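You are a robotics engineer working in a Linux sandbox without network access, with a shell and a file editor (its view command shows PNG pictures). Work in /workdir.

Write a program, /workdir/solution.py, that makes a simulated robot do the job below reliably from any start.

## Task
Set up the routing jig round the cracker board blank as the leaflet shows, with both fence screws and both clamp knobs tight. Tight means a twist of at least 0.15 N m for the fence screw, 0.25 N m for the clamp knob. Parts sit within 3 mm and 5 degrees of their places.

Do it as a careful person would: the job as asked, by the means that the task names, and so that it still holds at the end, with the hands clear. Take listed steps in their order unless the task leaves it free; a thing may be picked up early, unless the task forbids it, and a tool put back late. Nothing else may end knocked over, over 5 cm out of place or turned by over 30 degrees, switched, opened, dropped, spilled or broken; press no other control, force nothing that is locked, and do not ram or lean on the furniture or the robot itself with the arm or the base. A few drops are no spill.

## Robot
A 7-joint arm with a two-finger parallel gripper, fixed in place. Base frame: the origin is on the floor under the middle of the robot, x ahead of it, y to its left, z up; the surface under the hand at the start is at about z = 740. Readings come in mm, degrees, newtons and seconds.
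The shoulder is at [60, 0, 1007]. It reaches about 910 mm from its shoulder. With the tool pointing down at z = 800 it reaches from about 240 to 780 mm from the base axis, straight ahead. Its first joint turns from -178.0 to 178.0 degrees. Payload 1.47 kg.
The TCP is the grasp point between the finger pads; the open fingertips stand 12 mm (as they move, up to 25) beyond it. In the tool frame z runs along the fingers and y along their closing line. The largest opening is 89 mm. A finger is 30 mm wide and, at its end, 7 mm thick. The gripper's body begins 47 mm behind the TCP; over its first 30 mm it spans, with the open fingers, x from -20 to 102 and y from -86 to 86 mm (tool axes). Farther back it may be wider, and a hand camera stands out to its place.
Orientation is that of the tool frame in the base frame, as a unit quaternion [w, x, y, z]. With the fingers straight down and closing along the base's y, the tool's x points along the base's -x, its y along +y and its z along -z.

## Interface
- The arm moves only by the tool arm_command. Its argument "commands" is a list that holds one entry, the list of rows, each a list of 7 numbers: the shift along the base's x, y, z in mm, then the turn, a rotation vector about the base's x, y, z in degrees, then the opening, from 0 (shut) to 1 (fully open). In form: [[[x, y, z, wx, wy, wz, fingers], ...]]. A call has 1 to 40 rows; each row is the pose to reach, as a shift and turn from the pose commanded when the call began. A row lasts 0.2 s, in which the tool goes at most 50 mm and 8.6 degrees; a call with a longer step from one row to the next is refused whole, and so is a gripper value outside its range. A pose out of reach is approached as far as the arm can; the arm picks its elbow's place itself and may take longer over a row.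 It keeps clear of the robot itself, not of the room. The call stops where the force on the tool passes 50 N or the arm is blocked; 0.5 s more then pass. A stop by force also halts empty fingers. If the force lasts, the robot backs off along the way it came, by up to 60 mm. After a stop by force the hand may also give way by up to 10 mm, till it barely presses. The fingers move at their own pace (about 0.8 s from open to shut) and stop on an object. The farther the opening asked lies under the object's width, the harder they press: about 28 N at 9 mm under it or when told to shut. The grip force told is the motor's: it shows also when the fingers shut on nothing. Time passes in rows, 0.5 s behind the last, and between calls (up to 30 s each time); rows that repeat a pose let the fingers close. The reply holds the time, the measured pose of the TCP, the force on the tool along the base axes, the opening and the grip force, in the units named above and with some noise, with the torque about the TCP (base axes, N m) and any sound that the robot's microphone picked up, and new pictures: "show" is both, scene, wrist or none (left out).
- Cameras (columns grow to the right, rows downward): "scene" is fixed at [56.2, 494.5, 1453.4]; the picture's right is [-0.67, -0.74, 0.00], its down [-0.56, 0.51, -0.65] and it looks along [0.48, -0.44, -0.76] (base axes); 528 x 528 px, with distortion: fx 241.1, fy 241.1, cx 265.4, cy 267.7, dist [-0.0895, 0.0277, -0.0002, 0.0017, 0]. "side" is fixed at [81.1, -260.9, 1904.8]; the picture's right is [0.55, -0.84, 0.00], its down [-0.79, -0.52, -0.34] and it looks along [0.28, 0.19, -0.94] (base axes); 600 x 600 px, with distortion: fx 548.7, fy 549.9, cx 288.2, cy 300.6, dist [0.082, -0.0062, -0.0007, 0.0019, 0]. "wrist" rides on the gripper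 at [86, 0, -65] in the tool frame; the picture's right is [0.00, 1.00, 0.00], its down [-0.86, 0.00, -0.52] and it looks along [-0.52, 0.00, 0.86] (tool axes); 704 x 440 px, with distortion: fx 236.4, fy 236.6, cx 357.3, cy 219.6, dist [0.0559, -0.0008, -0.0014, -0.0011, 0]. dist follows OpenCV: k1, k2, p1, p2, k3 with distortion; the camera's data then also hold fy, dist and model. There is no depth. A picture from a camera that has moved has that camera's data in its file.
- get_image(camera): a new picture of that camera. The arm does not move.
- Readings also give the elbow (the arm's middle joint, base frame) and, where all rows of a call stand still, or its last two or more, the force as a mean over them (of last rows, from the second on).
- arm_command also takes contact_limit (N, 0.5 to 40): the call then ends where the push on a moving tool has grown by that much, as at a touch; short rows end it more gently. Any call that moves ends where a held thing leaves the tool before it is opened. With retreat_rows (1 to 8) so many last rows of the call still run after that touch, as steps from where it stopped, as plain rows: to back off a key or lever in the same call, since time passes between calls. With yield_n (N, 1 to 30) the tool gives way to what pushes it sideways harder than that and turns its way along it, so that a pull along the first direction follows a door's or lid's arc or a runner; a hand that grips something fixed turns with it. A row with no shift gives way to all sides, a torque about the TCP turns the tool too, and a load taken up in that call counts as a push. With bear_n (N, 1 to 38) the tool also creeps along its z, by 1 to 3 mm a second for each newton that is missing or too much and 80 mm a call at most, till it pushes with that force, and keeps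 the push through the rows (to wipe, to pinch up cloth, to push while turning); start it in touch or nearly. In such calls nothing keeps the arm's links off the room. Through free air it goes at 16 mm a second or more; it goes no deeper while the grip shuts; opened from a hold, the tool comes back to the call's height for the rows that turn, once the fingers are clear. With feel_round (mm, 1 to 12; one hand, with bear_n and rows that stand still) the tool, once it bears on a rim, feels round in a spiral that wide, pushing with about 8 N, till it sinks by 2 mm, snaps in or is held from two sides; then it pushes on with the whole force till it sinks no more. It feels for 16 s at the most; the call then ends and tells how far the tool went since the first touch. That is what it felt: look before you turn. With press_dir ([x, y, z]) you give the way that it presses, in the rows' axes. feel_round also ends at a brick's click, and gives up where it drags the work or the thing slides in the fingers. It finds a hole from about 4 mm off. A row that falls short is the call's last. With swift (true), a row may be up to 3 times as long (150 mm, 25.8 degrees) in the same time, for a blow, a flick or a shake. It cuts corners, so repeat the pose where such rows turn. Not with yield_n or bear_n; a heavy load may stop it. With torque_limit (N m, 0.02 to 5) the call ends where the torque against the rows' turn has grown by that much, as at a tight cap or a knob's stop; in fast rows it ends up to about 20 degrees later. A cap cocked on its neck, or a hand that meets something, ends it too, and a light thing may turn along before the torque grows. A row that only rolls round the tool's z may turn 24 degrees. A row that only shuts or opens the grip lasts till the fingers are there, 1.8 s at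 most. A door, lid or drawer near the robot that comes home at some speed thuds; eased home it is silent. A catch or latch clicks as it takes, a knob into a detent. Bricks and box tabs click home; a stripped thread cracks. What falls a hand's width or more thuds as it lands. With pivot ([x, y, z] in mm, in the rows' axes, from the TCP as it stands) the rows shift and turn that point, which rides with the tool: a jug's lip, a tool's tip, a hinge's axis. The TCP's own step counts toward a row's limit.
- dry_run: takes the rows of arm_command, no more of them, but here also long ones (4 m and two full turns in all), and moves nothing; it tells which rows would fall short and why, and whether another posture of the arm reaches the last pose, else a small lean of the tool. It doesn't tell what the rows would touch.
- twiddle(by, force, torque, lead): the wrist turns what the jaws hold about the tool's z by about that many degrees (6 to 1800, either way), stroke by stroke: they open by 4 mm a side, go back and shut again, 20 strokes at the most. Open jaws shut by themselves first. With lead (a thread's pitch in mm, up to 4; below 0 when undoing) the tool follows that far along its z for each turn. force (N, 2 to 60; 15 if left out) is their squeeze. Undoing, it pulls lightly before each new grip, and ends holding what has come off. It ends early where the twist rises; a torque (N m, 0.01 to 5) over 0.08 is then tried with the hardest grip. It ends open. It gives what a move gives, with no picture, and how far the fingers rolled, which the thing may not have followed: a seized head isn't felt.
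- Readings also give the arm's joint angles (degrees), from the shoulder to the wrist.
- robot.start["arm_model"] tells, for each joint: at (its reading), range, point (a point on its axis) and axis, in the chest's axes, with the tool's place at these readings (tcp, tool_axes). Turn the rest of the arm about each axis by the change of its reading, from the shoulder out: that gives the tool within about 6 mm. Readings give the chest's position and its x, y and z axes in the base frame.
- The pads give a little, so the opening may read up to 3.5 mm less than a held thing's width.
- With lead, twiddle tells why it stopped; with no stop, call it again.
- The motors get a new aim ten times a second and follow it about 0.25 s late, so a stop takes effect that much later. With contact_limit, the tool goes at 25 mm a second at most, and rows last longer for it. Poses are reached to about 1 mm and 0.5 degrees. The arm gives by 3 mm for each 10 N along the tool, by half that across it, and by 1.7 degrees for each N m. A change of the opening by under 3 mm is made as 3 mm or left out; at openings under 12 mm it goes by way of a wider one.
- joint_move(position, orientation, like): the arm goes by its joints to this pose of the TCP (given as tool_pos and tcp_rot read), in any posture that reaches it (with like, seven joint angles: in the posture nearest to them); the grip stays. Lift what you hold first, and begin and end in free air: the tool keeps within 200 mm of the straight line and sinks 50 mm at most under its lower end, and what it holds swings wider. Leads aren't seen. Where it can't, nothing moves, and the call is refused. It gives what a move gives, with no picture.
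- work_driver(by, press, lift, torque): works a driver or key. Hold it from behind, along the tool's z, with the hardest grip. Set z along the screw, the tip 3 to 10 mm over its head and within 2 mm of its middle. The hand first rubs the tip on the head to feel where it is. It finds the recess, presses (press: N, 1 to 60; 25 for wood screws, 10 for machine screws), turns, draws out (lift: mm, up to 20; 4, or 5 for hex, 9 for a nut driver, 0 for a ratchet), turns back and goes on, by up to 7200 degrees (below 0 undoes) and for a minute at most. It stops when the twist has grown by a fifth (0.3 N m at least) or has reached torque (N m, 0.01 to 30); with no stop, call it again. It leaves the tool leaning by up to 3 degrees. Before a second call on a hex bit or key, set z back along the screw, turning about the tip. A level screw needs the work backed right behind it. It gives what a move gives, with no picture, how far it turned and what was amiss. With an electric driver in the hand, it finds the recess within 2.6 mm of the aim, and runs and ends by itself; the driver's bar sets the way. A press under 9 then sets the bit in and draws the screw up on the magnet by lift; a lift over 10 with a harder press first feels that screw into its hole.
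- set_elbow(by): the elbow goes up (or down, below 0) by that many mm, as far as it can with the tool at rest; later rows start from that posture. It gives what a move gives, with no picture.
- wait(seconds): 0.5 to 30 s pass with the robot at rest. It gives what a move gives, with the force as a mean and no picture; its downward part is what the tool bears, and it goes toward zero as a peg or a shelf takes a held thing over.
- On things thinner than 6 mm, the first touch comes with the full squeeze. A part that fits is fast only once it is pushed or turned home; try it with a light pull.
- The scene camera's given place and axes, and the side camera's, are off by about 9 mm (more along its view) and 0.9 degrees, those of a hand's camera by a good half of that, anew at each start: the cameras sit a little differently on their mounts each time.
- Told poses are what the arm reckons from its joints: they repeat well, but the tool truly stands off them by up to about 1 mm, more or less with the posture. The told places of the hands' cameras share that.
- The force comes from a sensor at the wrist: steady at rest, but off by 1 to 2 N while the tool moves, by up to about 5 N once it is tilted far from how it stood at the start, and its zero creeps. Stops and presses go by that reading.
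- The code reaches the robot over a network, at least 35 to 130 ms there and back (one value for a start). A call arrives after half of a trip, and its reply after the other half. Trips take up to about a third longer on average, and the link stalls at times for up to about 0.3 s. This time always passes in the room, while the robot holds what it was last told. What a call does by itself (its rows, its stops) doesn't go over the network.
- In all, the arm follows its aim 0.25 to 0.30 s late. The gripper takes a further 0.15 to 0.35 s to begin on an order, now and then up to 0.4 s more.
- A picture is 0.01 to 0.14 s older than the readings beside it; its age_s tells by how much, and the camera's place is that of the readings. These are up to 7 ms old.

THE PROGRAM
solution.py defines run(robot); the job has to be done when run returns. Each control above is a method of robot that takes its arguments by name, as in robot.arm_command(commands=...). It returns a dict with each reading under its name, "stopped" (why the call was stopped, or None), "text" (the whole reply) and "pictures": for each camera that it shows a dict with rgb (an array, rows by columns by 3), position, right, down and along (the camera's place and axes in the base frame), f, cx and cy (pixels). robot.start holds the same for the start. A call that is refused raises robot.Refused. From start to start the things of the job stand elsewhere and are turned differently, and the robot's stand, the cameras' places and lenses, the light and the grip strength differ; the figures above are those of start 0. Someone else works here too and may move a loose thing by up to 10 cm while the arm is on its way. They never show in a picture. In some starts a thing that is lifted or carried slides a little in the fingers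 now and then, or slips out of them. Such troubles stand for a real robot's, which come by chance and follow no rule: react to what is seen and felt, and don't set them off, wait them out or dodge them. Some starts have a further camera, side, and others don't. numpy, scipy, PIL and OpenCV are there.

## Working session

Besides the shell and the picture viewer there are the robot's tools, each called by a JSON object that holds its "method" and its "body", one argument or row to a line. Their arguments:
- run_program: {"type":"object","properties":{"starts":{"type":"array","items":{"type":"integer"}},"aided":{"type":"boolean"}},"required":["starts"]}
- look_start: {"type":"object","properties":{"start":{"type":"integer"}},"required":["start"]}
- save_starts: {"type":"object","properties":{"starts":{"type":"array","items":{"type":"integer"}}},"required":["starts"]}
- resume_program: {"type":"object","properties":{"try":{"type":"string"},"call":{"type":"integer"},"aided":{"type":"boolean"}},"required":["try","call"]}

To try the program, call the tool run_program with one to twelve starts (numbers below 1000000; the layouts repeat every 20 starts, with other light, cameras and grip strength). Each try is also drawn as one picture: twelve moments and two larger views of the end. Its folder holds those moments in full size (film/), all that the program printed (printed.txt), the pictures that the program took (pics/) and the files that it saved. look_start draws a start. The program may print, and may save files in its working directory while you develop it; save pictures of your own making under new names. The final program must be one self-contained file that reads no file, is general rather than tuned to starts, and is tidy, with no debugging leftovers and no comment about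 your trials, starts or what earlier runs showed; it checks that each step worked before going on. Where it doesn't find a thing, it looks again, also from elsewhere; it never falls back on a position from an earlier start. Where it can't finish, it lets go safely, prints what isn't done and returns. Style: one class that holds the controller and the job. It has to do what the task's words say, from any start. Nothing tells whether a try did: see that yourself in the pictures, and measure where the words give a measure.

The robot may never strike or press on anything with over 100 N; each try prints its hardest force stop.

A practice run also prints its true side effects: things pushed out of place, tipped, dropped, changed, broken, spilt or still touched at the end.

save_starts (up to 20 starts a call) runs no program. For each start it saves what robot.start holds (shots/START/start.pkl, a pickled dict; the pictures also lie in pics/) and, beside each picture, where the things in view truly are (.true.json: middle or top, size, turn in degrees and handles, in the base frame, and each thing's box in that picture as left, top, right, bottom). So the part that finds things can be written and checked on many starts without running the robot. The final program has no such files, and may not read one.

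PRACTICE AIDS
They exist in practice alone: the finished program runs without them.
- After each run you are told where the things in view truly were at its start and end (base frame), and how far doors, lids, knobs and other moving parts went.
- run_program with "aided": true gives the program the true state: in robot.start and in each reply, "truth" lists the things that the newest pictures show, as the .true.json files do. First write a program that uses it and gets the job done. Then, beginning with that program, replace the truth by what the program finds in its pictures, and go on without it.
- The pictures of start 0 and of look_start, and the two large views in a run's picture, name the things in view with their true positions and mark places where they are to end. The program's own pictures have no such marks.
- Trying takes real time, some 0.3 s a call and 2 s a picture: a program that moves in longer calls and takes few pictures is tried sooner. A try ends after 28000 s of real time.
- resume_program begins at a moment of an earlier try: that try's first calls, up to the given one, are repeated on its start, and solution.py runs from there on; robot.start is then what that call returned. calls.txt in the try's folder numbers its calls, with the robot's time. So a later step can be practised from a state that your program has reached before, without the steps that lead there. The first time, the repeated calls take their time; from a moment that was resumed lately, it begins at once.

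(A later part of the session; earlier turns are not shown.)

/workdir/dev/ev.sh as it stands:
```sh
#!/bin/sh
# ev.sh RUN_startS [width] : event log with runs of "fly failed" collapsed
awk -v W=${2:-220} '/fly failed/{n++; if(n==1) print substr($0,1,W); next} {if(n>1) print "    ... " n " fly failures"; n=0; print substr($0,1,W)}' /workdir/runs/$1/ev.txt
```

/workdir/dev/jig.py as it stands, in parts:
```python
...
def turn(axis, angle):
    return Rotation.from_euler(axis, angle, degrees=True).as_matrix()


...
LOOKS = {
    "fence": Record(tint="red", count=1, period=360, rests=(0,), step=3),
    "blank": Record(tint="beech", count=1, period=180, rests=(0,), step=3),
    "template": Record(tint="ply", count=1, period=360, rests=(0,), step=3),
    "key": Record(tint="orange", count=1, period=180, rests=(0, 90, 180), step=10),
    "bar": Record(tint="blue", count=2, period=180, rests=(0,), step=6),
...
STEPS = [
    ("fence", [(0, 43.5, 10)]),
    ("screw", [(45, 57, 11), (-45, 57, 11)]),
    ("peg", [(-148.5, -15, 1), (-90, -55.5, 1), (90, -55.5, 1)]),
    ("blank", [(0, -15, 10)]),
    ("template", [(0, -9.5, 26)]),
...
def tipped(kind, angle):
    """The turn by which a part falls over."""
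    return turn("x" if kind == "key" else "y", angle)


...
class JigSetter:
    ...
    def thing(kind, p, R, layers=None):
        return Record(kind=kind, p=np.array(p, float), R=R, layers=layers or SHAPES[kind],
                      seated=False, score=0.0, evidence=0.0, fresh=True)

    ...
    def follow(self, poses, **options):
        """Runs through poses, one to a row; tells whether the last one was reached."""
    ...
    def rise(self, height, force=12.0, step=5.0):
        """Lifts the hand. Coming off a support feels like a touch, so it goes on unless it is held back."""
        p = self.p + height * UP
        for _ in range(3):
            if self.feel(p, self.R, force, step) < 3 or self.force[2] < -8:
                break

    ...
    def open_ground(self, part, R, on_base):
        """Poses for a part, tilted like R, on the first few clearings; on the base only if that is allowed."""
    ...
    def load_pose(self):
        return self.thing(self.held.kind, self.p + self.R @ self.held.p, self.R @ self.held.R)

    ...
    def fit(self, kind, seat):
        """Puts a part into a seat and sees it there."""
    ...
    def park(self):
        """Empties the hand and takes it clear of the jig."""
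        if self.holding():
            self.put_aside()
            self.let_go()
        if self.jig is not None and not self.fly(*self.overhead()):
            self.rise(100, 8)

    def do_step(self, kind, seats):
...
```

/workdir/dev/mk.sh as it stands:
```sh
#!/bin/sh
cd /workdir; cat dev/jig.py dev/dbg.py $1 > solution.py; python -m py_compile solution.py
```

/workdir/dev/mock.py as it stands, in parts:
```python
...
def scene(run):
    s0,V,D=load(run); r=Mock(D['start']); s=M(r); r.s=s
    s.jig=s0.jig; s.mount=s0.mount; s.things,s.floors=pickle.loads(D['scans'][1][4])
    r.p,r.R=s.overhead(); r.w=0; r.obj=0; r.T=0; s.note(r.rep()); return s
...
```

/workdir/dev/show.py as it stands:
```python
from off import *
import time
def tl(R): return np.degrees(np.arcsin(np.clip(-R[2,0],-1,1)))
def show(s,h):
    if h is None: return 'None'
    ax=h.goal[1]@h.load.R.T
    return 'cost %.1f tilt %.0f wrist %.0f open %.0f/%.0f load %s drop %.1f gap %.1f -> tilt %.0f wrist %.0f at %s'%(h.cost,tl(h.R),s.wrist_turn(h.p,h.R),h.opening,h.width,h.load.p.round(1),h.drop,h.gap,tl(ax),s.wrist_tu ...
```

{"method": "resume_program", "body": {
  "try": "028_start612",
  "call": 355,
  "aided": true
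}}

```text
start 612: the program ran to its end; ended at 968 s after 201 calls; force stops 1, the hardest at 50 N; side effects: none; picture: runs/031_start612/film.png
truly, at the start (base frame, mm): routing jig base middle [510.0, -45.0, 783.0], turned -90.0 degrees; drilled fence middle [481.0, 388.0, 759.0], turned -95.0 degrees; stop peg middle [328.0, -256.0, 754.0], turned 73.0 degrees; stop peg middle [327.0, -214.0, 754.0], turned 165.0 degrees; stop peg middle [340.0, -408.0, 763.0], turned -62.0 degrees; cracker board blank middle [579.0, 378.0, 759.0], turned -95.0 degrees; trough template middle [705.0, 367.0, 767.0], turned -95.0 degrees; heel post middle [358.0, -302.0, 772.0], turned -48.0 degrees; hold-down bar middle [505.0, -365.0, 757.0], turned -90.0 degrees; heel post middle [590.0, -404.0, 772.0], turned -129.0 degrees; hold-down bar middle [597.0, -342.0, 757.0], turned -162.0 degrees; fence screw middle [385.0, -563.0, 754.0], turned -70.0 degrees; fence screw middle [471.0, -540.0, 754.0], turned -102.0 degrees; clamp knob middle [414.0, -477.0, 762.0], turned 112.0 degrees; clamp knob middle [428.0, -572.0, 762.0], turned -101.0 degrees
truly, at the end (base frame, mm): routing jig base middle [503.0, -45.0, 783.0], turned -89.0 degrees; drilled fence middle [547.0, -44.0, 770.0], turned -89.0 degrees; stop peg middle [328.0, -256.0, 754.0], turned 73.0 degrees; stop peg middle [484.0, 103.0, 761.0], turned -55.0 degrees; stop peg middle [340.0, -408.0, 763.0], turned -62.0 degrees; cracker board blank middle [579.0, 378.0, 759.0], turned -95.0 degrees; trough template middle [705.0, 367.0, 767.0], turned -95.0 degrees; heel post middle [358.0, -302.0, 772.0], turned -48.0 degrees; hold-down bar middle [505.0, -365.0, 757.0], turned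 -90.0 degrees; heel post middle [590.0, -404.0, 772.0], turned -129.0 degrees; hold-down bar middle [597.0, -342.0, 757.0], turned -162.0 degrees; fence screw middle [559.0, 2.0, 771.0], turned -34.0 degrees; fence screw middle [561.0, -88.0, 771.0], turned -3.0 degrees; clamp knob middle [414.0, -477.0, 762.0], turned 112.0 degrees; clamp knob middle [428.0, -572.0, 762.0], turned -101.0 degrees; first routing jig parts board middle [603.0, 376.0, 750.0], turned -95.0 degrees
```

```bash
cd /workdir; sh dev/ev.sh 031_start612 420; grep -n "" runs/031_start612/calls.txt | sed -n '355,362p'; cat runs/031_start612/printed.txt | head
```

```text
#5 662s  seen_at 0 screw 0.19 [-44.5  55.5   5.5] t1 y-88.3 err [ 7.4 -2.5 -7.3] t0 miss [ 0.5 -1.5 -5.5]
#24 690s   BASE 2 9 base 0.68 [ 0.  -7.3 -0. ] t0 y1.4 err [  0.7  -0.1 -24.8] t0
#29 699s  seen_at 1 screw 0.56 [-45.5  56.7  11.5] t2 y-86.7 err [ 0.2 -0.1 -1.3] t0 miss [-0.5 -0.3  0.5]
#29 699s screw 0.56 [-45.5  56.7  11.5] t2 y-86.7 err [ 0.2 -0.1 -1.3] t0 [559.5   1.3 769.2] [503.7 -45.1 758.2]
#36 712s  inspect 0 key 0.95 [476.3  29.5  76. ] t0 y-1.2 err [ 0.5 -0.5 37.2] t0
#36 712s   take cost 4.1 tilt 10 wr 137 open 36/20 load [-2.3 -0.   8.8] drop 0.0 gap 20.0 -> tilt 10 wr 137 [476.  30.  76.]
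#50 736s   gripped 20.0 off [-0.1 -0.2  0. ] F [ 0.3 -0.7  0. ]
#51 740s   drive (45, 57, 11) arc 25 tilt 10
#53 745s   gauge 17 c [-2.2 -0.   8.9] [-0.2  0.  -0.3] tip [-0.4  0.  -0.3] mid err [0.1 0.3 2.2] t1
#61 762s    STOP stopped in row 17: the torque grew by the amount asked; the commanded pose is now the measured one [-0.1 -0.5 -1. ]
#85 786s   drive True -0.01 [-0.2 -0. -1. ]>[-0.2 -0.1 -4.2]-57! -0.02 -0.01 0.14 0.17 0.19 0.23 0.23 0.24 0.24 0.29 0.29
#85 786s   drive (-45, 57, 11) arc 25 tilt 10
#87 789s   gauge 18 c [-2.5 -0.   8.5] [-0.1  0.  -0.2] tip [-0.2  0.  -0.2] mid err [-0.   0.4  1.7] t0
#95 805s    STOP stopped in row 14: the torque grew by the amount asked; the commanded pose is now the measured one [-0.3 -0.1 -1.1]
#105 817s    RISE 2 10.4 of 10.1 [-0.4 -0.4 -1.3]
#106 818s   drive True -0.01 [-0.2 0. -0.6]>[0.4 -0.1 -4.1]-45! -0.01 0.05 0.43 0.43
#108 821s   gauge 19 c [-2.6 -0.   8.3] [0.1 0.  0.1] tip [0.3 0.  0.1] mid err [0.4 0.6 1.3] t1
#110 827s   recheck 20 [ 0.1  0.1 -2.8]
#131 857s   insert True [0.4 0.7 31 ][0 0 1] [0.4 0.6 31 ][0 0 1] [0.6 0.8 0.3][0 0 3]
#143 871s   walls True ['0.9 [-0.8 -0.8 -1.2]', '0.9 [ 0.9 -0.3 -1.2]', '3.4 [-0.1 -1.1 -0.8]']
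#152 887s  inspect 1 key 0.65 [474.9  31.   76. ] t0 y178.9 err [ 0.9 -0.  37.2] t2
#152 887s == peg (-148.5, -15, 1) 264s real
#159 901s  inspect 2 peg 0.68 [ 165.6 -180.4   -5.9] t0 y-7.2 err [ 0.6 -1.3 -1.8] t0
#159 901s   take cost 4.0 tilt -10 wr -12 open 32/16 load [-1.1  0.  23.9] drop 3.7 gap 10.5 -> tilt -10 wr 78 [-148.  -15.    1.]
#170 922s   gripped 16.0 off [ 0.  -0.  -0.3] F [-0.1 -1.  -0.4]
#194 955s   insert True [-0.5 -0.1 9.2][-2 -1 1] [-0.5 -0.1 9.2][-2 -1 1] [-0.5 0.1 4.9][-0 -1 3]
#201 967s  seen_at 2 peg 0.81 [-147.9  -14.8    1.2] t4 y136.5 err [ 1.  -0.7 -1.7] t0 miss [0.6 0.2 0.2]
355:355 653.7 s arm_command
356:356 654.7 s arm_command
357:357 655.8 s joint_move
358:358 656.6 s arm_command
359:359 661.2 s joint_move
360:360 662.0 s arm_command
361:361 663.1 s arm_command
362:362 664.3 s joint_move
```

```bash
cd /workdir/dev; cat > mock2.py <<'E'
"the kinematic dry run with injected faults"
import sys,random
from mock import *
import mock
class F(M):
    P=0.2
    def bad(s,k=1): return random.random()<s.P*k
    def has_moved(s,p): return s.bad(.5)
    def lower_onto(s,h): return super().lower_onto(h) and not s.bad()
    def insert(s,*a): return super().insert(*a) and not s.bad()
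    def carry(s,p,R):
        if s.bad(.15): s.robot.r.obj=0; s.follow([(s.p,s.R)])
        return super().carry(p,R)
    def spin(s,*a): return super().spin(*a) and not s.bad()
    def drive(s,*a): return super().drive(*a) and not s.bad()
    def feels_walls(s): super().feels_walls(); return not s.bad()
    def snap(s): return Record(n=0)
    def scan(s,views,m,sp,kinds):
        if s.lost is not None:
            k=s.lost; s.lost=None
            ps=s.open_ground(k,np.eye(3) if k.kind not in ('screw','key') else tipped(k.kind,LOOKS[k.kind].rests[1]),True)
            t=s.thing(k.kind,*random.choice(ps)); t.score=.7; s.things.append(t)
    lost=None
    def recover(s,kind): s.lost=s.load_pose(); return super().recover(kind)
    def find_holder(s): pass
    def measure_base(s,views):
        t=s.thing('base',s.jig.p+(random.uniform(-3,3),random.uniform(-3,3),0),turn('z',random.uniform(-1,1))@s.jig.R); t.score=.6; s.stats.append('base'); return t
    def seen_at(s,kind,pose):
        t=s.thing(kind,*pose); t.score=0.1 if s.bad() else 0.8; return t
mock.M=F
for run in sys.argv[2:]:
    random.seed(sys.argv[1]+run); s=scene(run); s.jig=s.floors[0]; t=time.time()
    for kind,seats in STEPS:
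        try: s.do_step(kind,seats)
        except Stuck as e: s.stats.append('STUCK:'+str(e))
    s.park(); print(run,'%ds'%(time.time()-t),' '.join(s.stats),flush=True); os.system('cp ev.txt /tmp/ev_'+run+'.txt')
E
(timeout 560 python mock2.py 1 028_start611 028_start619 028_start614 > /tmp/f1.txt 2>&1 &) ; timeout 560 python mock2.py 2 028_start602 028_start600 028_start615 > /tmp/f2.txt 2>&1; sleep 5; cat /tmp/f1.txt /tmp/f2.txt; python -m pyflakes jig.py 2>&1 | head -5; awk 'length>120' jig.py
```

```text
028_start611 93s fe 3 sc> sc 3 T base sc 3 T notaken D D ke 3 NOWALL base D ke LOST notaken ke> ke 3 NOWALL pe> pe 3 notaken pe 3 pe 3 base notaken pe 3 bl 3 base te 3 notaken po 3 po 3 base po 3 base ba 3 ba 3 base ba 3 base kn 3 T notaken kn 3 T T
028_start619 89s fe 3 sc 3 base sc 3 T noplan noplan notaken ke 3 NOWALL sc> notaken ke 3 NOWALL 3 NOWALL sc 3 T T D D ke 3 NOWALL pe LOST base pe 3 pe 3 pe 3 base bl 3 te 3 po 3 notaken po 3 base po 3 base ba 3 ba 3 kn 3 T T T base notaken kn 3 T
028_start614 163s fe 3 base fe LOST base fe> fe 3 base notaken notaken notaken sc> notaken sc 3 T notaken notaken sc 3 base sc 3 T D D ke 3 NOWALL pe 3 pe 3 base pe 3 pe 3 bl 3 te 3 base notaken po 3 po 3 ba 3 ba 3 base kn 3 T base T base T kn 3 T
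028_start602 152s fe 3 sc> notaken sc 3 T base sc> sc 3 base T D D ke 3 NOWALL base NODRIVE ke LOST base notaken ke> notaken ke 3 NOWALL D ke 3 NOWALL pe 3 pe 3 base pe 3 pe 3 base notaken bl 3 te 3 po 3 notaken notaken po LOST base po 3 ba 3 ba 3 kn 3 T base notaken kn 3 T T T base
028_start600 114s fe 3 sc> sc 3 base notaken sc 3 base T sc 3 T T T D D ke 3 NOWALL 3 3 NOWALL notaken pe 3 notaken pe 3 pe 3 base bl 3 notaken te 3 po LOST base po> po> po 3 po 3 base po 3 ba 3 ba 3 kn 3 T kn 3 T base
028_start615 114s notaken fe 3 sc> sc 3 base T T T sc> sc 3 base notaken sc 3 T D D ke LOST notaken notaken ke> ke 3 NOWALL pe LOST base pe 3 pe 3 pe 3 bl 3 notaken te 3 notaken po 3 po 3 ba 3 base notaken notaken ba 3 kn 3 T kn 3 T base T
python3.13: No module named pyflakes
```

```bash
cd /workdir; cp dev/jig.py dev/jig_v10.py; sh dev/mk.sh
```

```text
(no output)
```

{"method": "run_program", "body": {
  "starts": [701,702,712,718,719,700,703,704,705,708,709,710]
}}

```text
start 701: the program ran to its end; ended at 2179 s after 1270 calls; force stops 0; side effects: none; picture: runs/032_start701/film.png
truly, at the start (base frame, mm): routing jig base middle [460.0, 5.0, 783.0], turned -90.0 degrees; drilled fence middle [318.0, 440.0, 759.0], turned 99.0 degrees; stop peg middle [298.0, -358.0, 763.0], turned 121.0 degrees; stop peg middle [468.0, -396.0, 763.0], turned 165.0 degrees; stop peg middle [329.0, -423.0, 763.0], turned -87.0 degrees; cracker board blank middle [417.0, 414.0, 759.0], turned -88.0 degrees; trough template middle [543.0, 419.0, 767.0], turned -88.0 degrees; heel post middle [301.0, -227.0, 763.0], turned -55.0 degrees; hold-down bar middle [455.0, -315.0, 757.0], turned -90.0 degrees; heel post middle [339.0, -349.0, 772.0], turned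 58.0 degrees; hold-down bar middle [530.0, -315.0, 757.0], turned -90.0 degrees; fence screw middle [410.0, -494.0, 754.0], turned -137.0 degrees; fence screw middle [422.0, -523.0, 754.0], turned -56.0 degrees; clamp knob middle [375.0, -415.0, 762.0], turned -90.0 degrees; clamp knob middle [593.0, -379.0, 762.0], turned 33.0 degrees; orange tee hex key middle [495.0, -470.0, 797.0], turned -90.0 degrees
truly, at the end (base frame, mm): routing jig base middle [460.0, 5.0, 783.0], turned -90.0 degrees; drilled fence middle [503.0, 5.0, 770.0], turned -90.0 degrees; stop peg middle [444.0, 154.0, 761.0], turned -69.0 degrees; stop peg middle [404.0, 95.0, 761.0], turned 109.0 degrees; stop peg middle [404.0, -85.0, 761.0], turned -85.0 degrees; cracker board blank middle [445.0, 6.0, 770.0], turned -90.0 degrees; trough template middle [449.0, 5.0, 786.0], turned -90.0 degrees; heel post middle [445.0, 215.0, 770.0], turned 67.0 degrees; hold-down bar middle [445.0, 181.0, 800.0], turned -90.0 degrees; heel post middle [445.0, -205.0, 770.0], turned 32.0 degrees; hold-down bar middle [445.0, -171.0, 800.0], turned -90.0 degrees; fence screw middle [517.0, -40.0, 771.0], turned -74.0 degrees; fence screw middle [517.0, 50.0, 771.0], turned -25.0 degrees; clamp knob middle [445.0, -171.0, 821.0], turned -97.0 degrees; clamp knob middle [445.0, 181.0, 821.0], turned 56.0 degrees; leaflet middle [763.0, 84.0, 873.0], turned -83.0 degrees
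The jig is set up, with both screws and both knobs tight.

start 702: the program ran to its end; ended at 2244 s after 1303 calls; force stops 0; side effects: none; picture: runs/032_start702/film.png
truly, at the start (base frame, mm): routing jig base middle [463.0, 329.0, 783.0], turned -45.0 degrees; drilled fence middle [64.0, 501.0, 759.0], turned -42.0 degrees; stop peg middle [493.0, 75.0, 754.0], turned 28.0 degrees; stop peg middle [806.0, 105.0, 763.0], turned -135.0 degrees; stop peg middle [651.0, -86.0, 763.0], turned 23.0 degrees; cracker board blank middle [130.0, 574.0, 759.0], turned -42.0 degrees; trough template middle [215.0, 667.0, 767.0], turned -42.0 degrees; heel post middle [651.0, 67.0, 772.0], turned 172.0 degrees; hold-down bar middle [686.0, 99.0, 757.0], turned -45.0 degrees; heel post middle [602.0, 103.0, 772.0], turned -50.0 degrees; hold-down bar middle [739.0, 152.0, 757.0], turned -45.0 degrees; fence screw middle [679.0, -134.0, 754.0], turned -104.0 degrees; fence screw middle [745.0, -163.0, 751.0], turned -82.0 degrees; clamp knob middle [546.0, -45.0, 756.0], turned 145.0 degrees; clamp knob middle [774.0, -6.0, 762.0], turned -159.0 degrees; second routing jig parts board middle [725.0, 32.0, 764.0], turned -45.0 degrees
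truly, at the end (base frame, mm): routing jig base middle [463.0, 329.0, 783.0], turned -45.0 degrees; drilled fence middle [494.0, 359.0, 770.0], turned -45.0 degrees; stop peg middle [348.0, 423.0, 761.0], turned 147.0 degrees; stop peg middle [360.0, 353.0, 761.0], turned -89.0 degrees; stop peg middle [487.0, 225.0, 761.0], turned 87.0 degrees; cracker board blank middle [452.0, 318.0, 770.0], turned -45.0 degrees; trough template middle [455.0, 321.0, 786.0], turned -45.0 degrees; heel post middle [601.0, 169.0, 770.0], turned 135.0 degrees; hold-down bar middle [328.0, 443.0, 800.0], turned -45.0 degrees; heel post middle [304.0, 467.0, 770.0], turned 62.0 degrees; hold-down bar middle [576.0, 193.0, 800.0], turned -44.0 degrees; fence screw middle [535.0, 337.0, 771.0], turned -61.0 degrees; fence screw middle [471.0, 401.0, 771.0], turned 71.0 degrees; clamp knob middle [328.0, 442.0, 821.0], turned 174.0 degrees; clamp knob middle [577.0, 194.0, 821.0], turned -175.0 degrees; leaflet middle [641.0, 496.0, 873.0], turned -42.0 degrees
The jig is set up, with both screws and both knobs tight.

start 712: the program ran to its end; ended at 2480 s after 1451 calls; force stops 0; side effects: none; picture: runs/032_start712/film.png
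truly, at the start (base frame, mm): routing jig base middle [510.0, -45.0, 783.0], turned -90.0 degrees; drilled fence middle [481.0, 388.0, 759.0], turned -95.0 degrees; stop peg middle [328.0, -256.0, 754.0], turned 73.0 degrees; stop peg middle [327.0, -214.0, 754.0], turned 165.0 degrees; stop peg middle [340.0, -408.0, 763.0], turned -62.0 degrees; cracker board blank middle [579.0, 378.0, 759.0], turned -95.0 degrees; trough template middle [705.0, 367.0, 767.0], turned -95.0 degrees; heel post middle [358.0, -302.0, 772.0], turned -48.0 degrees; hold-down bar middle [505.0, -365.0, 757.0], turned -90.0 degrees; heel post middle [590.0, -404.0, 772.0], turned -129.0 degrees; hold-down bar middle [597.0, -342.0, 757.0], turned -162.0 degrees; fence screw middle [385.0, -563.0, 754.0], turned -70.0 degrees; fence screw middle [471.0, -540.0, 754.0], turned -102.0 degrees; clamp knob middle [414.0, -477.0, 762.0], turned 112.0 degrees; clamp knob middle [428.0, -572.0, 762.0], turned -101.0 degrees; orange tee hex key middle [545.0, -520.0, 797.0], turned -90.0 degrees
truly, at the end (base frame, mm): routing jig base middle [510.0, -45.0, 783.0], turned -90.0 degrees; drilled fence middle [553.0, -45.0, 770.0], turned -90.0 degrees; stop peg middle [495.0, 104.0, 761.0], turned -151.0 degrees; stop peg middle [454.0, 45.0, 761.0], turned 179.0 degrees; cracker board blank middle [494.0, -45.0, 770.0], turned -90.0 degrees; trough template middle [499.0, -44.0, 786.0], turned -90.0 degrees; heel post middle [494.0, 166.0, 770.0], turned 73.0 degrees; hold-down bar middle [495.0, -220.0, 800.0], turned -89.0 degrees; heel post middle [495.0, -254.0, 770.0], turned -160.0 degrees; hold-down bar middle [495.0, 131.0, 800.0], turned -90.0 degrees; fence screw middle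 [567.0, 0.0, 771.0], turned -59.0 degrees; fence screw middle [567.0, -90.0, 771.0], turned 6.0 degrees; clamp knob middle [495.0, 131.0, 821.0], turned 153.0 degrees; clamp knob middle [495.0, -221.0, 821.0], turned -111.0 degrees; leaflet middle [835.0, -30.0, 873.0], turned -92.0 degrees
The jig is set up, with both screws and both knobs tight.

start 718: the program ran to its end; ended at 1883 s after 1133 calls; force stops 0; side effects: none; picture: runs/032_start718/film.png
truly, at the start (base frame, mm): routing jig base middle [510.0, 5.0, 783.0], turned -90.0 degrees; drilled fence middle [325.0, 435.0, 759.0], turned -74.0 degrees; stop peg middle [388.0, -186.0, 754.0], turned -85.0 degrees; stop peg middle [636.0, -321.0, 763.0], turned -141.0 degrees; stop peg middle [353.0, -209.0, 754.0], turned -176.0 degrees; cracker board blank middle [461.0, 400.0, 759.0], turned -90.0 degrees; trough template middle [587.0, 400.0, 767.0], turned -90.0 degrees; heel post middle [412.0, -294.0, 772.0], turned 115.0 degrees; hold-down bar middle [521.0, -339.0, 757.0], turned -95.0 degrees; heel post middle [464.0, -367.0, 772.0], turned -63.0 degrees; hold-down bar middle [596.0, -345.0, 757.0], turned -95.0 degrees; fence screw middle [613.0, -462.0, 754.0], turned 100.0 degrees; fence screw middle [390.0, -481.0, 754.0], turned -93.0 degrees; clamp knob middle [351.0, -423.0, 762.0], turned 109.0 degrees; clamp knob middle [444.0, -523.0, 762.0], turned -27.0 degrees; leaflet middle [821.0, -91.0, 873.0], turned -93.0 degrees
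truly, at the end (base frame, mm): routing jig base middle [510.0, 5.0, 783.0], turned -90.0 degrees; drilled fence middle [554.0, 5.0, 770.0], turned -90.0 degrees; stop peg middle [455.0, 95.0, 761.0], turned -126.0 degrees; cracker board blank middle [495.0, 5.0, 770.0], turned -90.0 degrees; trough template middle [499.0, 6.0, 786.0], turned -90.0 degrees; heel post middle [495.0, 216.0, 770.0], turned -131.0 degrees; hold-down bar middle [495.0, 181.0, 800.0], turned -90.0 degrees; heel post middle [495.0, -205.0, 770.0], turned -88.0 degrees; hold-down bar middle [602.0, -347.0, 763.0], turned -92.0 degrees; fence screw middle [567.0, -40.0, 771.0], turned 82.0 degrees; fence screw middle [567.0, 50.0, 771.0], turned 26.0 degrees; clamp knob middle [351.0, -423.0, 762.0], turned 109.0 degrees; clamp knob middle [444.0, -523.0, 762.0], turned -27.0 degrees; leaflet middle [821.0, -91.0, 873.0], turned -93.0 degrees
Stopped: no loose bar was found. Not done: bar, knob.

start 719: the program ran to its end; ended at 2728 s after 1621 calls; force stops 0; side effects: none; picture: runs/032_start719/film.png
truly, at the start (base frame, mm): routing jig base middle [510.0, -145.0, 783.0], turned -90.0 degrees; drilled fence middle [366.0, 214.0, 759.0], turned -98.0 degrees; stop peg middle [387.0, -347.0, 754.0], turned -38.0 degrees; stop peg middle [417.0, -556.0, 763.0], turned 50.0 degrees; stop peg middle [361.0, -302.0, 754.0], turned -59.0 degrees; cracker board blank middle [476.0, 280.0, 759.0], turned -85.0 degrees; trough template middle [607.0, 260.0, 767.0], turned -90.0 degrees; heel post middle [417.0, -425.0, 772.0], turned -90.0 degrees; hold-down bar middle [505.0, -465.0, 757.0], turned -90.0 degrees; heel post middle [448.0, -492.0, 772.0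], turned -109.0 degrees; hold-down bar middle [580.0, -465.0, 757.0], turned -90.0 degrees; fence screw middle [591.0, -614.0, 754.0], turned -67.0 degrees; fence screw middle [343.0, -582.0, 754.0], turned 77.0 degrees; clamp knob middle [324.0, -368.0, 753.0], turned -154.0 degrees; clamp knob middle [452.0, -676.0, 762.0], turned -125.0 degrees; second routing jig parts board middle [485.0, -540.0, 764.0], turned -90.0 degrees
truly, at the end (base frame, mm): routing jig base middle [510.0, -145.0, 783.0], turned -90.0 degrees; drilled fence middle [554.0, -145.0, 770.0], turned -90.0 degrees; stop peg middle [454.0, -55.0, 761.0], turned -83.0 degrees; stop peg middle [454.0, -235.0, 761.0], turned 80.0 degrees; stop peg middle [495.0, 4.0, 761.0], turned -100.0 degrees; cracker board blank middle [495.0, -144.0, 770.0], turned -90.0 degrees; trough template middle [499.0, -145.0, 786.0], turned -90.0 degrees; heel post middle [495.0, 65.0, 770.0], turned 34.0 degrees; hold-down bar middle [495.0, 31.0, 800.0], turned -90.0 degrees; heel post middle [495.0, -355.0, 770.0], turned -134.0 degrees; hold-down bar middle [495.0, -321.0, 800.0], turned -89.0 degrees; fence screw middle [567.0, -100.0, 771.0], turned 36.0 degrees; fence screw middle [567.0, -190.0, 771.0], turned 103.0 degrees; clamp knob middle [495.0, 31.0, 821.0], turned -141.0 degrees; clamp knob middle [495.0, -321.0, 821.0], turned -135.0 degrees; leaflet middle [776.0, -240.0, 873.0], turned -91.0 degrees
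The jig is set up, with both screws and both knobs tight.

start 700: the program ran to its end; ended at 2112 s after 1270 calls; force stops 0; side effects: none; picture: runs/032_start700/film.png
truly, at the start (base frame, mm): routing jig base middle [460.0, 5.0, 783.0], turned -90.0 degrees; drilled fence middle [349.0, 361.0, 759.0], turned -103.0 degrees; stop peg middle [584.0, -222.0, 754.0], turned 113.0 degrees; stop peg middle [275.0, -275.0, 763.0], turned -126.0 degrees; stop peg middle [542.0, -413.0, 763.0], turned -47.0 degrees; cracker board blank middle [473.0, 424.0, 759.0], turned -95.0 degrees; trough template middle [599.0, 414.0, 767.0], turned -95.0 degrees; heel post middle [304.0, -374.0, 772.0], turned -99.0 degrees; hold-down bar middle [450.0, -338.0, 757.0], turned 86.0 degrees; heel post middle [396.0, -307.0, 772.0], turned 55.0 degrees; hold-down bar middle [530.0, -315.0, 757.0], turned -90.0 degrees; fence screw middle [388.0, -537.0, 754.0], turned -117.0 degrees; fence screw middle [531.0, -478.0, 754.0], turned -39.0 degrees; clamp knob middle [381.0, -397.0, 762.0], turned 13.0 degrees; clamp knob middle [419.0, -479.0, 762.0], turned 23.0 degrees; leaflet middle [674.0, 26.0, 873.0], turned -88.0 degrees
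truly, at the end (base frame, mm): routing jig base middle [460.0, 5.0, 783.0], turned -90.0 degrees; drilled fence middle [504.0, 5.0, 770.0], turned -90.0 degrees; stop peg middle [445.0, 154.0, 761.0], turned 147.0 degrees; stop peg middle [404.0, 95.0, 761.0], turned -101.0 degrees; stop peg middle [404.0, -85.0, 761.0], turned -53.0 degrees; cracker board blank middle [444.0, 6.0, 770.0], turned -90.0 degrees; trough template middle [449.0, 5.0, 786.0], turned -90.0 degrees; heel post middle [445.0, -205.0, 770.0], turned -110.0 degrees; hold-down bar middle [444.0, -171.0, 800.0], turned 90.0 degrees; heel post middle [445.0, 215.0, 770.0], turned 172.0 degrees; hold-down bar middle [445.0, 181.0, 800.0], turned -91.0 degrees; fence screw middle [517.0, 50.0, 771.0], turned -112.0 degrees; fence screw middle [517.0, -40.0, 771.0], turned 86.0 degrees; clamp knob middle [445.0, 181.0, 821.0], turned 55.0 degrees; clamp knob middle [445.0, -171.0, 821.0], turned 29.0 degrees; leaflet middle [674.0, 26.0, 873.0], turned -88.0 degrees
The jig is set up, with both screws and both knobs tight.

start 703: the program ran to its end; ended at 2437 s after 1364 calls; force stops 0; side effects: none; picture: runs/032_start703/film.png
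truly, at the start (base frame, mm): routing jig base middle [463.0, 329.0, 783.0], turned -45.0 degrees; drilled fence middle [76.0, 551.0, 759.0], turned -48.0 degrees; stop peg middle [461.0, 89.0, 754.0], turned -8.0 degrees; stop peg middle [750.0, 50.0, 763.0], turned 76.0 degrees; stop peg middle [612.0, -62.0, 763.0], turned -108.0 degrees; cracker board blank middle [149.0, 616.0, 759.0], turned -48.0 degrees; trough template middle [243.0, 701.0, 767.0], turned -48.0 degrees; heel post middle [599.0, 17.0, 760.0], turned -84.0 degrees; hold-down bar middle [695.0, 102.0, 757.0], turned -46.0 degrees; heel post middle [607.0, 95.0, 772.0], turned 176.0 degrees; hold-down bar middle [749.0, 154.0, 757.0], turned -46.0 degrees; fence screw middle [685.0, -79.0, 754.0], turned -134.0 degrees; fence screw middle [758.0, -125.0, 754.0], turned -36.0 degrees; clamp knob middle [707.0, -26.0, 762.0], turned -46.0 degrees; clamp knob middle [788.0, -81.0, 762.0], turned 160.0 degrees; second routing jig parts board middle [733.0, 34.0, 764.0], turned -46.0 degrees
truly, at the end (base frame, mm): routing jig base middle [463.0, 329.0, 783.0], turned -45.0 degrees; drilled fence middle [493.0, 359.0, 770.0], turned -45.0 degrees; stop peg middle [347.0, 423.0, 761.0], turned 111.0 degrees; stop peg middle [360.0, 353.0, 761.0], turned 79.0 degrees; stop peg middle [487.0, 226.0, 761.0], turned -80.0 degrees; cracker board blank middle [452.0, 318.0, 770.0], turned -45.0 degrees; trough template middle [455.0, 321.0, 786.0], turned -45.0 degrees; heel post middle [600.0, 169.0, 770.0], turned 78.0 degrees; hold-down bar middle [328.0, 443.0, 800.0], turned -44.0 degrees; heel post middle [304.0, 467.0, 770.0], turned -75.0 degrees; hold-down bar middle [577.0, 193.0,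 800.0], turned -45.0 degrees; fence screw middle [535.0, 337.0, 771.0], turned 9.0 degrees; fence screw middle [471.0, 401.0, 771.0], turned -82.0 degrees; clamp knob middle [328.0, 443.0, 821.0], turned -28.0 degrees; clamp knob middle [577.0, 194.0, 821.0], turned 154.0 degrees; leaflet middle [687.0, 536.0, 873.0], turned -55.0 degrees
The jig is set up, with both screws and both knobs tight.

start 704: the program ran to its end; ended at 2337 s after 1327 calls; force stops 0; side effects: none; picture: runs/032_start704/film.png
truly, at the start (base frame, mm): routing jig base middle [392.0, 400.0, 783.0], turned -45.0 degrees; drilled fence middle [6.0, 537.0, 759.0], turned -24.0 degrees; stop peg middle [431.0, 177.0, 754.0], turned -176.0 degrees; stop peg middle [589.0, 17.0, 763.0], turned 114.0 degrees; stop peg middle [679.0, 107.0, 763.0], turned 37.0 degrees; cracker board blank middle [61.0, 659.0, 759.0], turned 140.0 degrees; trough template middle [168.0, 734.0, 767.0], turned -45.0 degrees; heel post middle [464.0, 150.0, 751.0], turned -62.0 degrees; hold-down bar middle [621.0, 162.0, 757.0], turned -43.0 degrees; heel post middle [602.0, 125.0, 772.0], turned -10.0 degrees; hold-down bar middle [702.0, 193.0, 757.0], turned 164.0 degrees; fence screw middle [659.0, -100.0, 754.0], turned 15.0 degrees; fence screw middle [760.0, 27.0, 754.0], turned 41.0 degrees; clamp knob middle [620.0, 55.0, 762.0], turned 155.0 degrees; clamp knob middle [698.0, 48.0, 762.0], turned 47.0 degrees; second routing jig parts board middle [663.0, 97.0, 764.0], turned -43.0 degrees
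truly, at the end (base frame, mm): routing jig base middle [392.0, 399.0, 783.0], turned -45.0 degrees; drilled fence middle [423.0, 430.0, 770.0], turned -45.0 degrees; stop peg middle [277.0, 494.0, 761.0], turned 167.0 degrees; stop peg middle [417.0, 296.0, 761.0], turned 118.0 degrees; stop peg middle [290.0, 424.0, 761.0], turned 52.0 degrees; cracker board blank middle [381.0, 389.0, 770.0], turned 135.0 degrees; trough template middle [385.0, 392.0, 786.0], turned -45.0 degrees; heel post middle [233.0, 537.0, 770.0], turned 5.0 degrees; hold-down bar middle [257.0, 514.0, 800.0], turned -46.0 degrees; heel post middle [530.0, 240.0, 770.0], turned -57.0 degrees; hold-down bar middle [506.0, 264.0, 800.0], turned 136.0 degrees; fence screw middle [401.0, 472.0, 771.0], turned -84.0 degrees; fence screw middle [465.0, 408.0, 771.0], turned 57.0 degrees; clamp knob middle [257.0, 513.0, 821.0], turned -177.0 degrees; clamp knob middle [506.0, 264.0, 821.0], turned 42.0 degrees; leaflet middle [544.0, 667.0, 873.0], turned -47.0 degrees
The jig is set up, with both screws and both knobs tight.

start 705: the program ran to its end; ended at 2262 s after 1381 calls; force stops 0; side effects: none; picture: runs/032_start705/film.png
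truly, at the start (base frame, mm): routing jig base middle [510.0, -95.0, 783.0], turned -90.0 degrees; drilled fence middle [324.0, 88.0, 755.0], turned 101.0 degrees; stop peg middle [322.0, -430.0, 763.0], turned -169.0 degrees; stop peg middle [361.0, -250.0, 754.0], turned 93.0 degrees; stop peg middle [335.0, -310.0, 754.0], turned -130.0 degrees; cracker board blank middle [437.0, 333.0, 759.0], turned -90.0 degrees; trough template middle [563.0, 333.0, 767.0], turned -90.0 degrees; heel post middle [453.0, -431.0, 772.0], turned 171.0 degrees; hold-down bar middle [505.0, -424.0, 757.0], turned -88.0 degrees; heel post middle [417.0, -452.0, 772.0], turned -88.0 degrees; hold-down bar middle [602.0, -406.0, 757.0], turned 12.0 degrees; fence screw middle [592.0, -544.0, 754.0], turned -30.0 degrees; fence screw middle [356.0, -624.0, 766.0], turned -88.0 degrees; clamp knob middle [403.0, -505.0, 762.0], turned -6.0 degrees; clamp knob middle [403.0, -596.0, 762.0], turned 21.0 degrees
truly, at the end (base frame, mm): routing jig base middle [510.0, -95.0, 783.0], turned -90.0 degrees; drilled fence middle [554.0, -95.0, 770.0], turned -90.0 degrees; stop peg middle [454.0, -184.0, 761.0], turned -145.0 degrees; stop peg middle [495.0, 54.0, 761.0], turned -140.0 degrees; stop peg middle [455.0, -5.0, 761.0], turned -78.0 degrees; cracker board blank middle [495.0, -95.0, 770.0], turned -90.0 degrees; trough template middle [499.0, -94.0, 786.0], turned -90.0 degrees; heel post middle [495.0, 116.0, 770.0], turned -122.0 degrees; hold-down bar middle [495.0, -271.0, 800.0], turned -89.0 degrees; heel post middle [495.0, -305.0, 770.0], turned -109.0 degrees; hold-down bar middle [495.0, 82.0, 800.0], turned 90.0 degrees; fence screw middle [567.0, -50.0, 771.0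], turned -24.0 degrees; fence screw middle [567.0, -140.0, 771.0], turned -45.0 degrees; clamp knob middle [495.0, 81.0, 821.0], turned -22.0 degrees; clamp knob middle [495.0, -271.0, 821.0], turned 4.0 degrees; leaflet middle [811.0, -185.0, 873.0], turned -99.0 degrees
The jig is set up, with both screws and both knobs tight.

start 708: the program ran to its end; ended at 2471 s after 1473 calls; force stops 0; side effects: none; picture: runs/032_start708/film.png
truly, at the start (base frame, mm): routing jig base middle [510.0, -95.0, 783.0], turned -90.0 degrees; drilled fence middle [374.0, 317.0, 759.0], turned -93.0 degrees; stop peg middle [328.0, -271.0, 754.0], turned 119.0 degrees; stop peg middle [341.0, -402.0, 763.0], turned -61.0 degrees; stop peg middle [321.0, -518.0, 763.0], turned -111.0 degrees; cracker board blank middle [472.0, 312.0, 759.0], turned -93.0 degrees; trough template middle [599.0, 306.0, 767.0], turned -93.0 degrees; heel post middle [394.0, -394.0, 772.0], turned 114.0 degrees; hold-down bar middle [505.0, -415.0, 757.0], turned -90.0 degrees; heel post middle [389.0, -317.0, 763.0], turned -88.0 degrees; hold-down bar middle [582.0, -451.0, 757.0], turned -88.0 degrees; fence screw middle [604.0, -564.0, 754.0], turned 7.0 degrees; fence screw middle [329.0, -605.0, 754.0], turned -130.0 degrees; clamp knob middle [459.0, -521.0, 762.0], turned -82.0 degrees; clamp knob middle [497.0, -624.0, 762.0], turned 8.0 degrees; leaflet middle [785.0, -111.0, 873.0], turned -95.0 degrees
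truly, at the end (base frame, mm): routing jig base middle [510.0, -95.0, 783.0], turned -90.0 degrees; drilled fence middle [553.0, -95.0, 770.0], turned -90.0 degrees; stop peg middle [495.0, 54.0, 761.0], turned -111.0 degrees; stop peg middle [454.0, -5.0, 761.0], turned 9.0 degrees; stop peg middle [454.0, -185.0, 761.0], turned -69.0 degrees; cracker board blank middle [495.0, -95.0, 770.0], turned -90.0 degrees; trough template middle [499.0, -95.0, 786.0], turned -90.0 degrees; heel post middle [495.0, -305.0, 770.0], turned 83.0 degrees; hold-down bar middle [495.0, 81.0, 800.0], turned -90.0 degrees; heel post middle [495.0, 115.0, 770.0], turned 33.0 degrees; hold-down bar middle [495.0, -270.0, 800.0], turned -90.0 degrees; fence screw middle [567.0, -50.0, 771.0], turned -121.0 degrees; fence screw middle [567.0, -140.0, 771.0], turned -50.0 degrees; clamp knob middle [495.0, 81.0, 821.0], turned -57.0 degrees; clamp knob middle [495.0, -271.0, 821.0], turned -33.0 degrees; leaflet middle [785.0, -111.0, 873.0], turned -95.0 degrees
The jig is set up, with both screws and both knobs tight.

start 709: the program ran to its end; ended at 2281 s after 1380 calls; force stops 0; side effects: none; picture: runs/032_start709/film.png
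truly, at the start (base frame, mm): routing jig base middle [392.0, 400.0, 783.0], turned -45.0 degrees; drilled fence middle [126.0, 407.0, 756.0], turned -52.0 degrees; stop peg middle [646.0, 88.0, 763.0], turned 14.0 degrees; stop peg middle [588.0, -9.0, 763.0], turned 134.0 degrees; stop peg middle [381.0, 162.0, 754.0], turned -142.0 degrees; cracker board blank middle [67.0, 639.0, 759.0], turned -44.0 degrees; trough template middle [156.0, 729.0, 767.0], turned -44.0 degrees; heel post middle [576.0, 141.0, 772.0], turned -141.0 degrees; hold-down bar middle [615.0, 170.0, 757.0], turned -45.0 degrees; heel post middle [549.0, 110.0, 772.0], turned 17.0 degrees; hold-down bar middle [668.0, 223.0, 757.0], turned -45.0 degrees; fence screw middle [771.0, 122.0, 754.0], turned -5.0 degrees; fence screw middle [743.0, 26.0, 754.0], turned 84.0 degrees; clamp knob middle [606.0, 50.0, 762.0], turned -45.0 degrees; clamp knob middle [689.0, -18.0, 762.0], turned -45.0 degrees; leaflet middle [519.0, 668.0, 873.0], turned -38.0 degrees
truly, at the end (base frame, mm): routing jig base middle [392.0, 399.0, 783.0], turned -45.0 degrees; drilled fence middle [423.0, 430.0, 770.0], turned -45.0 degrees; stop peg middle [289.0, 424.0, 761.0], turned 34.0 degrees; stop peg middle [417.0, 296.0, 761.0], turned -166.0 degrees; stop peg middle [277.0, 494.0, 761.0], turned -32.0 degrees; cracker board blank middle [382.0, 389.0, 770.0], turned -45.0 degrees; trough template middle [385.0, 392.0, 786.0], turned -45.0 degrees; heel post middle [233.0, 537.0, 770.0], turned -48.0 degrees; hold-down bar middle [257.0, 514.0, 800.0], turned -45.0 degrees; heel post middle [530.0, 240.0, 770.0], turned -26.0 degrees; hold-down bar middle [506.0, 264.0, 800.0], turned -45.0 degrees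; fence screw middle [464.0, 408.0, 771.0], turned 48.0 degrees; fence screw middle [401.0, 472.0, 771.0], turned -110.0 degrees; clamp knob middle [257.0, 513.0, 821.0], turned -18.0 degrees; clamp knob middle [506.0, 264.0, 821.0], turned -52.0 degrees; leaflet middle [519.0, 668.0, 873.0], turned -38.0 degrees
The jig is set up, with both screws and both knobs tight.

start 710: the program ran to its end; ended at 2121 s after 1274 calls; force stops 0; side effects: none; picture: runs/032_start710/film.png
truly, at the start (base frame, mm): routing jig base middle [460.0, -95.0, 783.0], turned -90.0 degrees; drilled fence middle [292.0, 320.0, 759.0], turned -92.0 degrees; stop peg middle [332.0, -252.0, 754.0], turned 33.0 degrees; stop peg middle [289.0, -470.0, 763.0], turned 15.0 degrees; stop peg middle [460.0, -530.0, 763.0], turned 143.0 degrees; cracker board blank middle [390.0, 316.0, 759.0], turned -92.0 degrees; trough template middle [517.0, 311.0, 767.0], turned -92.0 degrees; heel post middle [352.0, -355.0, 772.0], turned 149.0 degrees; hold-down bar middle [449.0, -428.0, 757.0], turned -121.0 degrees; heel post middle [373.0, -412.0, 772.0], turned -178.0 degrees; hold-down bar middle [530.0, -415.0, 757.0], turned -90.0 degrees; fence screw middle [328.0, -571.0, 754.0], turned -132.0 degrees; fence screw middle [300.0, -610.0, 766.0], turned -90.0 degrees; clamp knob middle [375.0, -515.0, 762.0], turned -90.0 degrees; clamp knob middle [366.0, -620.0, 762.0], turned 95.0 degrees; leaflet middle [756.0, -54.0, 873.0], turned -80.0 degrees
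truly, at the end (base frame, mm): routing jig base middle [460.0, -95.0, 783.0], turned -90.0 degrees; drilled fence middle [503.0, -95.0, 770.0], turned -90.0 degrees; stop peg middle [445.0, 54.0, 761.0], turned 167.0 degrees; stop peg middle [404.0, -5.0, 761.0], turned 51.0 degrees; stop peg middle [404.0, -185.0, 761.0], turned -178.0 degrees; cracker board blank middle [445.0, -95.0, 770.0], turned -90.0 degrees; trough template middle [450.0, -95.0, 786.0], turned -90.0 degrees; heel post middle [445.0, 115.0, 770.0], turned -91.0 degrees; hold-down bar middle [445.0, -270.0, 800.0], turned -90.0 degrees; heel post middle [445.0, -305.0, 770.0], turned 164.0 degrees; hold-down bar middle [445.0, 81.0, 800.0], turned -90.0 degrees; fence screw middle [517.0, -140.0, 771.0], turned 107.0 degrees; fence screw middle [517.0, -50.0, 771.0], turned -35.0 degrees; clamp knob middle [445.0, 81.0, 821.0], turned -55.0 degrees; clamp knob middle [445.0, -271.0, 821.0], turned 103.0 degrees; leaflet middle [756.0, -54.0, 873.0], turned -80.0 degrees
The jig is set up, with both screws and both knobs tight.
```

```bash
cd /workdir; for r in runs/032_start*; do echo ${r#runs/} $(tail -1 $r/ev.txt | cut -c1-230); done; sh dev/ev.sh 032_start718 200 | sed -n '/== bar/,$p' | head -50
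```

```text
032_start700 #1270 2111s END 3593s real fe 4 sc> sc 3 T sc 4 T D D ke 3 W pe 3 pe 3 pe 3 bl 4 te 4 po 3 po 3 ba 4 ba 3 kn 4 T kn 3 T
032_start701 #1270 2178s END 3670s real fe 3 sc> sc 3 T sc 3 T D D ke SWIVEL SWIVEL SWIVEL 3 W pe 3 pe 3 pe 3 bl 3 te 4 po 3 po 3 ba 3 ba 3 kn 3 T kn 3 T
032_start702 #1303 2244s END 3853s real fe 3 sc> sc 3 T notaken sc> sc 3 T D D ke 3 W pe 3 pe 3 pe 3 bl 3 te 3 po 3 po 3 ba 3 ba 3 kn 3 T kn 3 T
032_start703 #1364 2437s END 4192s real fe 3 sc> sc 3 T sc> LOST sc> sc 3 T D D ke 3 W pe 3 pe 3 pe 4 bl 3 base0 te 3 po 3 po> po 3 ba 3 ba 3 kn 3 T kn 3 T
032_start704 #1327 2336s END 4024s real fe 3 sc> sc 3 T sc> sc 3 T D D ke 4 W pe 3 pe 3 pe 3 bl 3 te 4 po> po 3 po 4 ba 4 ba 3 kn 3 T kn 6 T
032_start705 #1381 2261s END 3825s real fe 3 noplan sc 3 T noplan noplan ke 3 W sc> ke 3 W sc 3 T D D ke 3 W pe 3 pe 3 pe 3 bl 3 te 4 po 3 po 3 ba 3 ba 3 kn 3 T kn 3 T
032_start708 #1473 2470s END 4067s real fe 4 noplan sc> sc 3 T noplan noplan ke 3 W sc> ke 3 W sc 6 T D D ke 3 W pe 4 pe 3 pe 3 moved notaken bl 3 te 4 po 4 po 3 ba 3 ba 3 kn 3 T kn 3 T
032_start709 #1380 2281s END 3702s real moved notaken fe 3 sc 3 T sc> sc 3 T D NODRIVE ke LOST base0 ke 3 W D ke 3 W pe 3 pe 3 pe 3 bl 3 te 3 po 4 po 3 ba 3 ba 3 kn 3 T kn 3 T
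032_start710 #1274 2120s END 3530s real fe 4 sc 4 T sc 3 T D D ke SWIVEL 6 W pe 4 pe 3 pe 3 bl 3 te 3 po 4 po 3 ba 3 ba 3 kn 7 T kn 3 T
032_start712 #1451 2479s END 4065s real fe 3 sc> sc 3 T sc 3 T D D ke 3 W moved notaken pe 3 pe> pe 17 base0 pe 3 bl 3 te 4 po 3 po 3 ba 3 ba 3 kn 7 T kn 6 T
032_start718 #1133 1883s END 2670s real fe 3 sc> sc LOST base0 sc 3 T sc 3 base0 T D D ke 3 W pe 3 pe 3 pe 3 bl 3 te 5 po 3 po 3 ba 3 ba LOST base0
032_start719 #1621 2728s END 4298s real fe 4 sc 6 T noplan noplan ke 3 W sc> ke 3 W sc 3 T D D ke LOST ke> ke 4 W pe 3 pe LOST base0 pe> pe> pe 3 pe 3 bl 3 te 3 po 3 po 3 ba 3 ba 4 kn 3 T kn 3 T
#885 1480s == bar (-176, -15, 40) 2164s real
#892 1494s  inspect 16 bar 0.79 [343.6  11.3  -3. ] t0 y175.3 
#892 1494s   take cost 3.9 tilt -0 wr -58 open 44/28 load [-0.  0. 18.] drop 0.0 gap 1.3 -> tilt 0 wr -113 [-176.  -15.   40.]
#910 1518s   gripped 28.0 off [-0.1  0.4 -1. ] F [0.1 0.  0.1]
#934 1553s   insert True [0.2 -0 29.7][-0 0 0] [0.2 -0 29.7][-0 0 0] [0.2 -0 -0.6][-0 0 1]
#941 1566s  seen_at 12 bar 0.77 [-175.7  -15.1   39.1] t1 y179.9  miss [ 0.3 -0.1 -0.9]
#941 1566s == bar (176, -15, 40) 2273s real
#948 1579s  inspect 17 bar 0.75 [349.8  85.7  -3. ] t0 y175.3 
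#948 1579s   take cost 4.0 tilt -0 wr -62 open 44/28 load [-0. -0. 18.] drop 0.0 gap 1.2 -> tilt -0 wr -69 [176. -15.  40.]
#960 1596s   gripped 28.0 off [-0.  -0.5 -1.3] F [ 0.8 -0.4  2.1]
#962 1599s    STOP stopped in row 4: the held thing left the tool; the commanded pose is now the measured one [0.  0.7 0.3]
#962 1599s   carry FAILED [322.1  68.9 105.4] [176.2 -15.  106. ] 0.0
#962 1599s   LOST bar [322.1  68.9 105.4]
#970 1612s   scan 18 [322.  69.   0.] (200, 200) bar:
#989 1645s   BASE 134 9 base 0.69 [ 0.5 -0.1 -0. ] t0 y-0.0 
#1006 1673s   scan 19 [-0. 30.  0.] (600, 270) fence: blank: template: key:0.83 bar:0.38 knob:0.81,0.73 post: peg: socket:0.77,0.76,0.75,0.74,0.71,0.67,0.53 screw:
#1013 1707s   scan 21 [353.   86.1   8. ] (160, 160) bar:
#1013 1707s  inspect 20 NONE for bar 0.32 [353.   86.1   8. ] t0 y177.7 
#1044 1745s    fly failed [   7.9 -174.9  274.4] [ 155.6 -177.8  154.7] tilt -20 wr -0 4
#1062 1774s   scan 22 [-0. 30.  0.] (600, 270) bar:0.35
#1069 1790s   scan 24 [351.7  93.    1.4] (160, 160) bar:
#1069 1790s  inspect 23 NONE for bar 0.30 [351.7  93.    1.4] t0 y172.7 
#1100 1825s    fly failed [   8.5 -173.1  274.2] [ 155.6 -177.8  154.7] tilt -20 wr -0 4
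#1118 1851s   scan 25 [-0. 30.  0.] (600, 270) bar:0.35
#1125 1868s   scan 27 [352.   93.6   1.1] (160, 160) bar:0.29
#1125 1868s  inspect 26 NONE for bar 0.30 [352.   93.6   1.1] t16 y174.9 
#1132 1880s   scan 29 [352.2  92.1  -3. ] (160, 160) bar:0.34
#1132 1880s  inspect 28 NONE for bar 0.25 [352.2  92.1  -3. ] t0 y178.0 
#1133 1883s END 2670s real fe 3 sc> sc LOST base0 sc 3 T sc 3 base0 T D D ke 3 W pe 3 pe 3 pe 3 bl 3 te 5 po 3 po 3 ba 3 ba LOST base0
```

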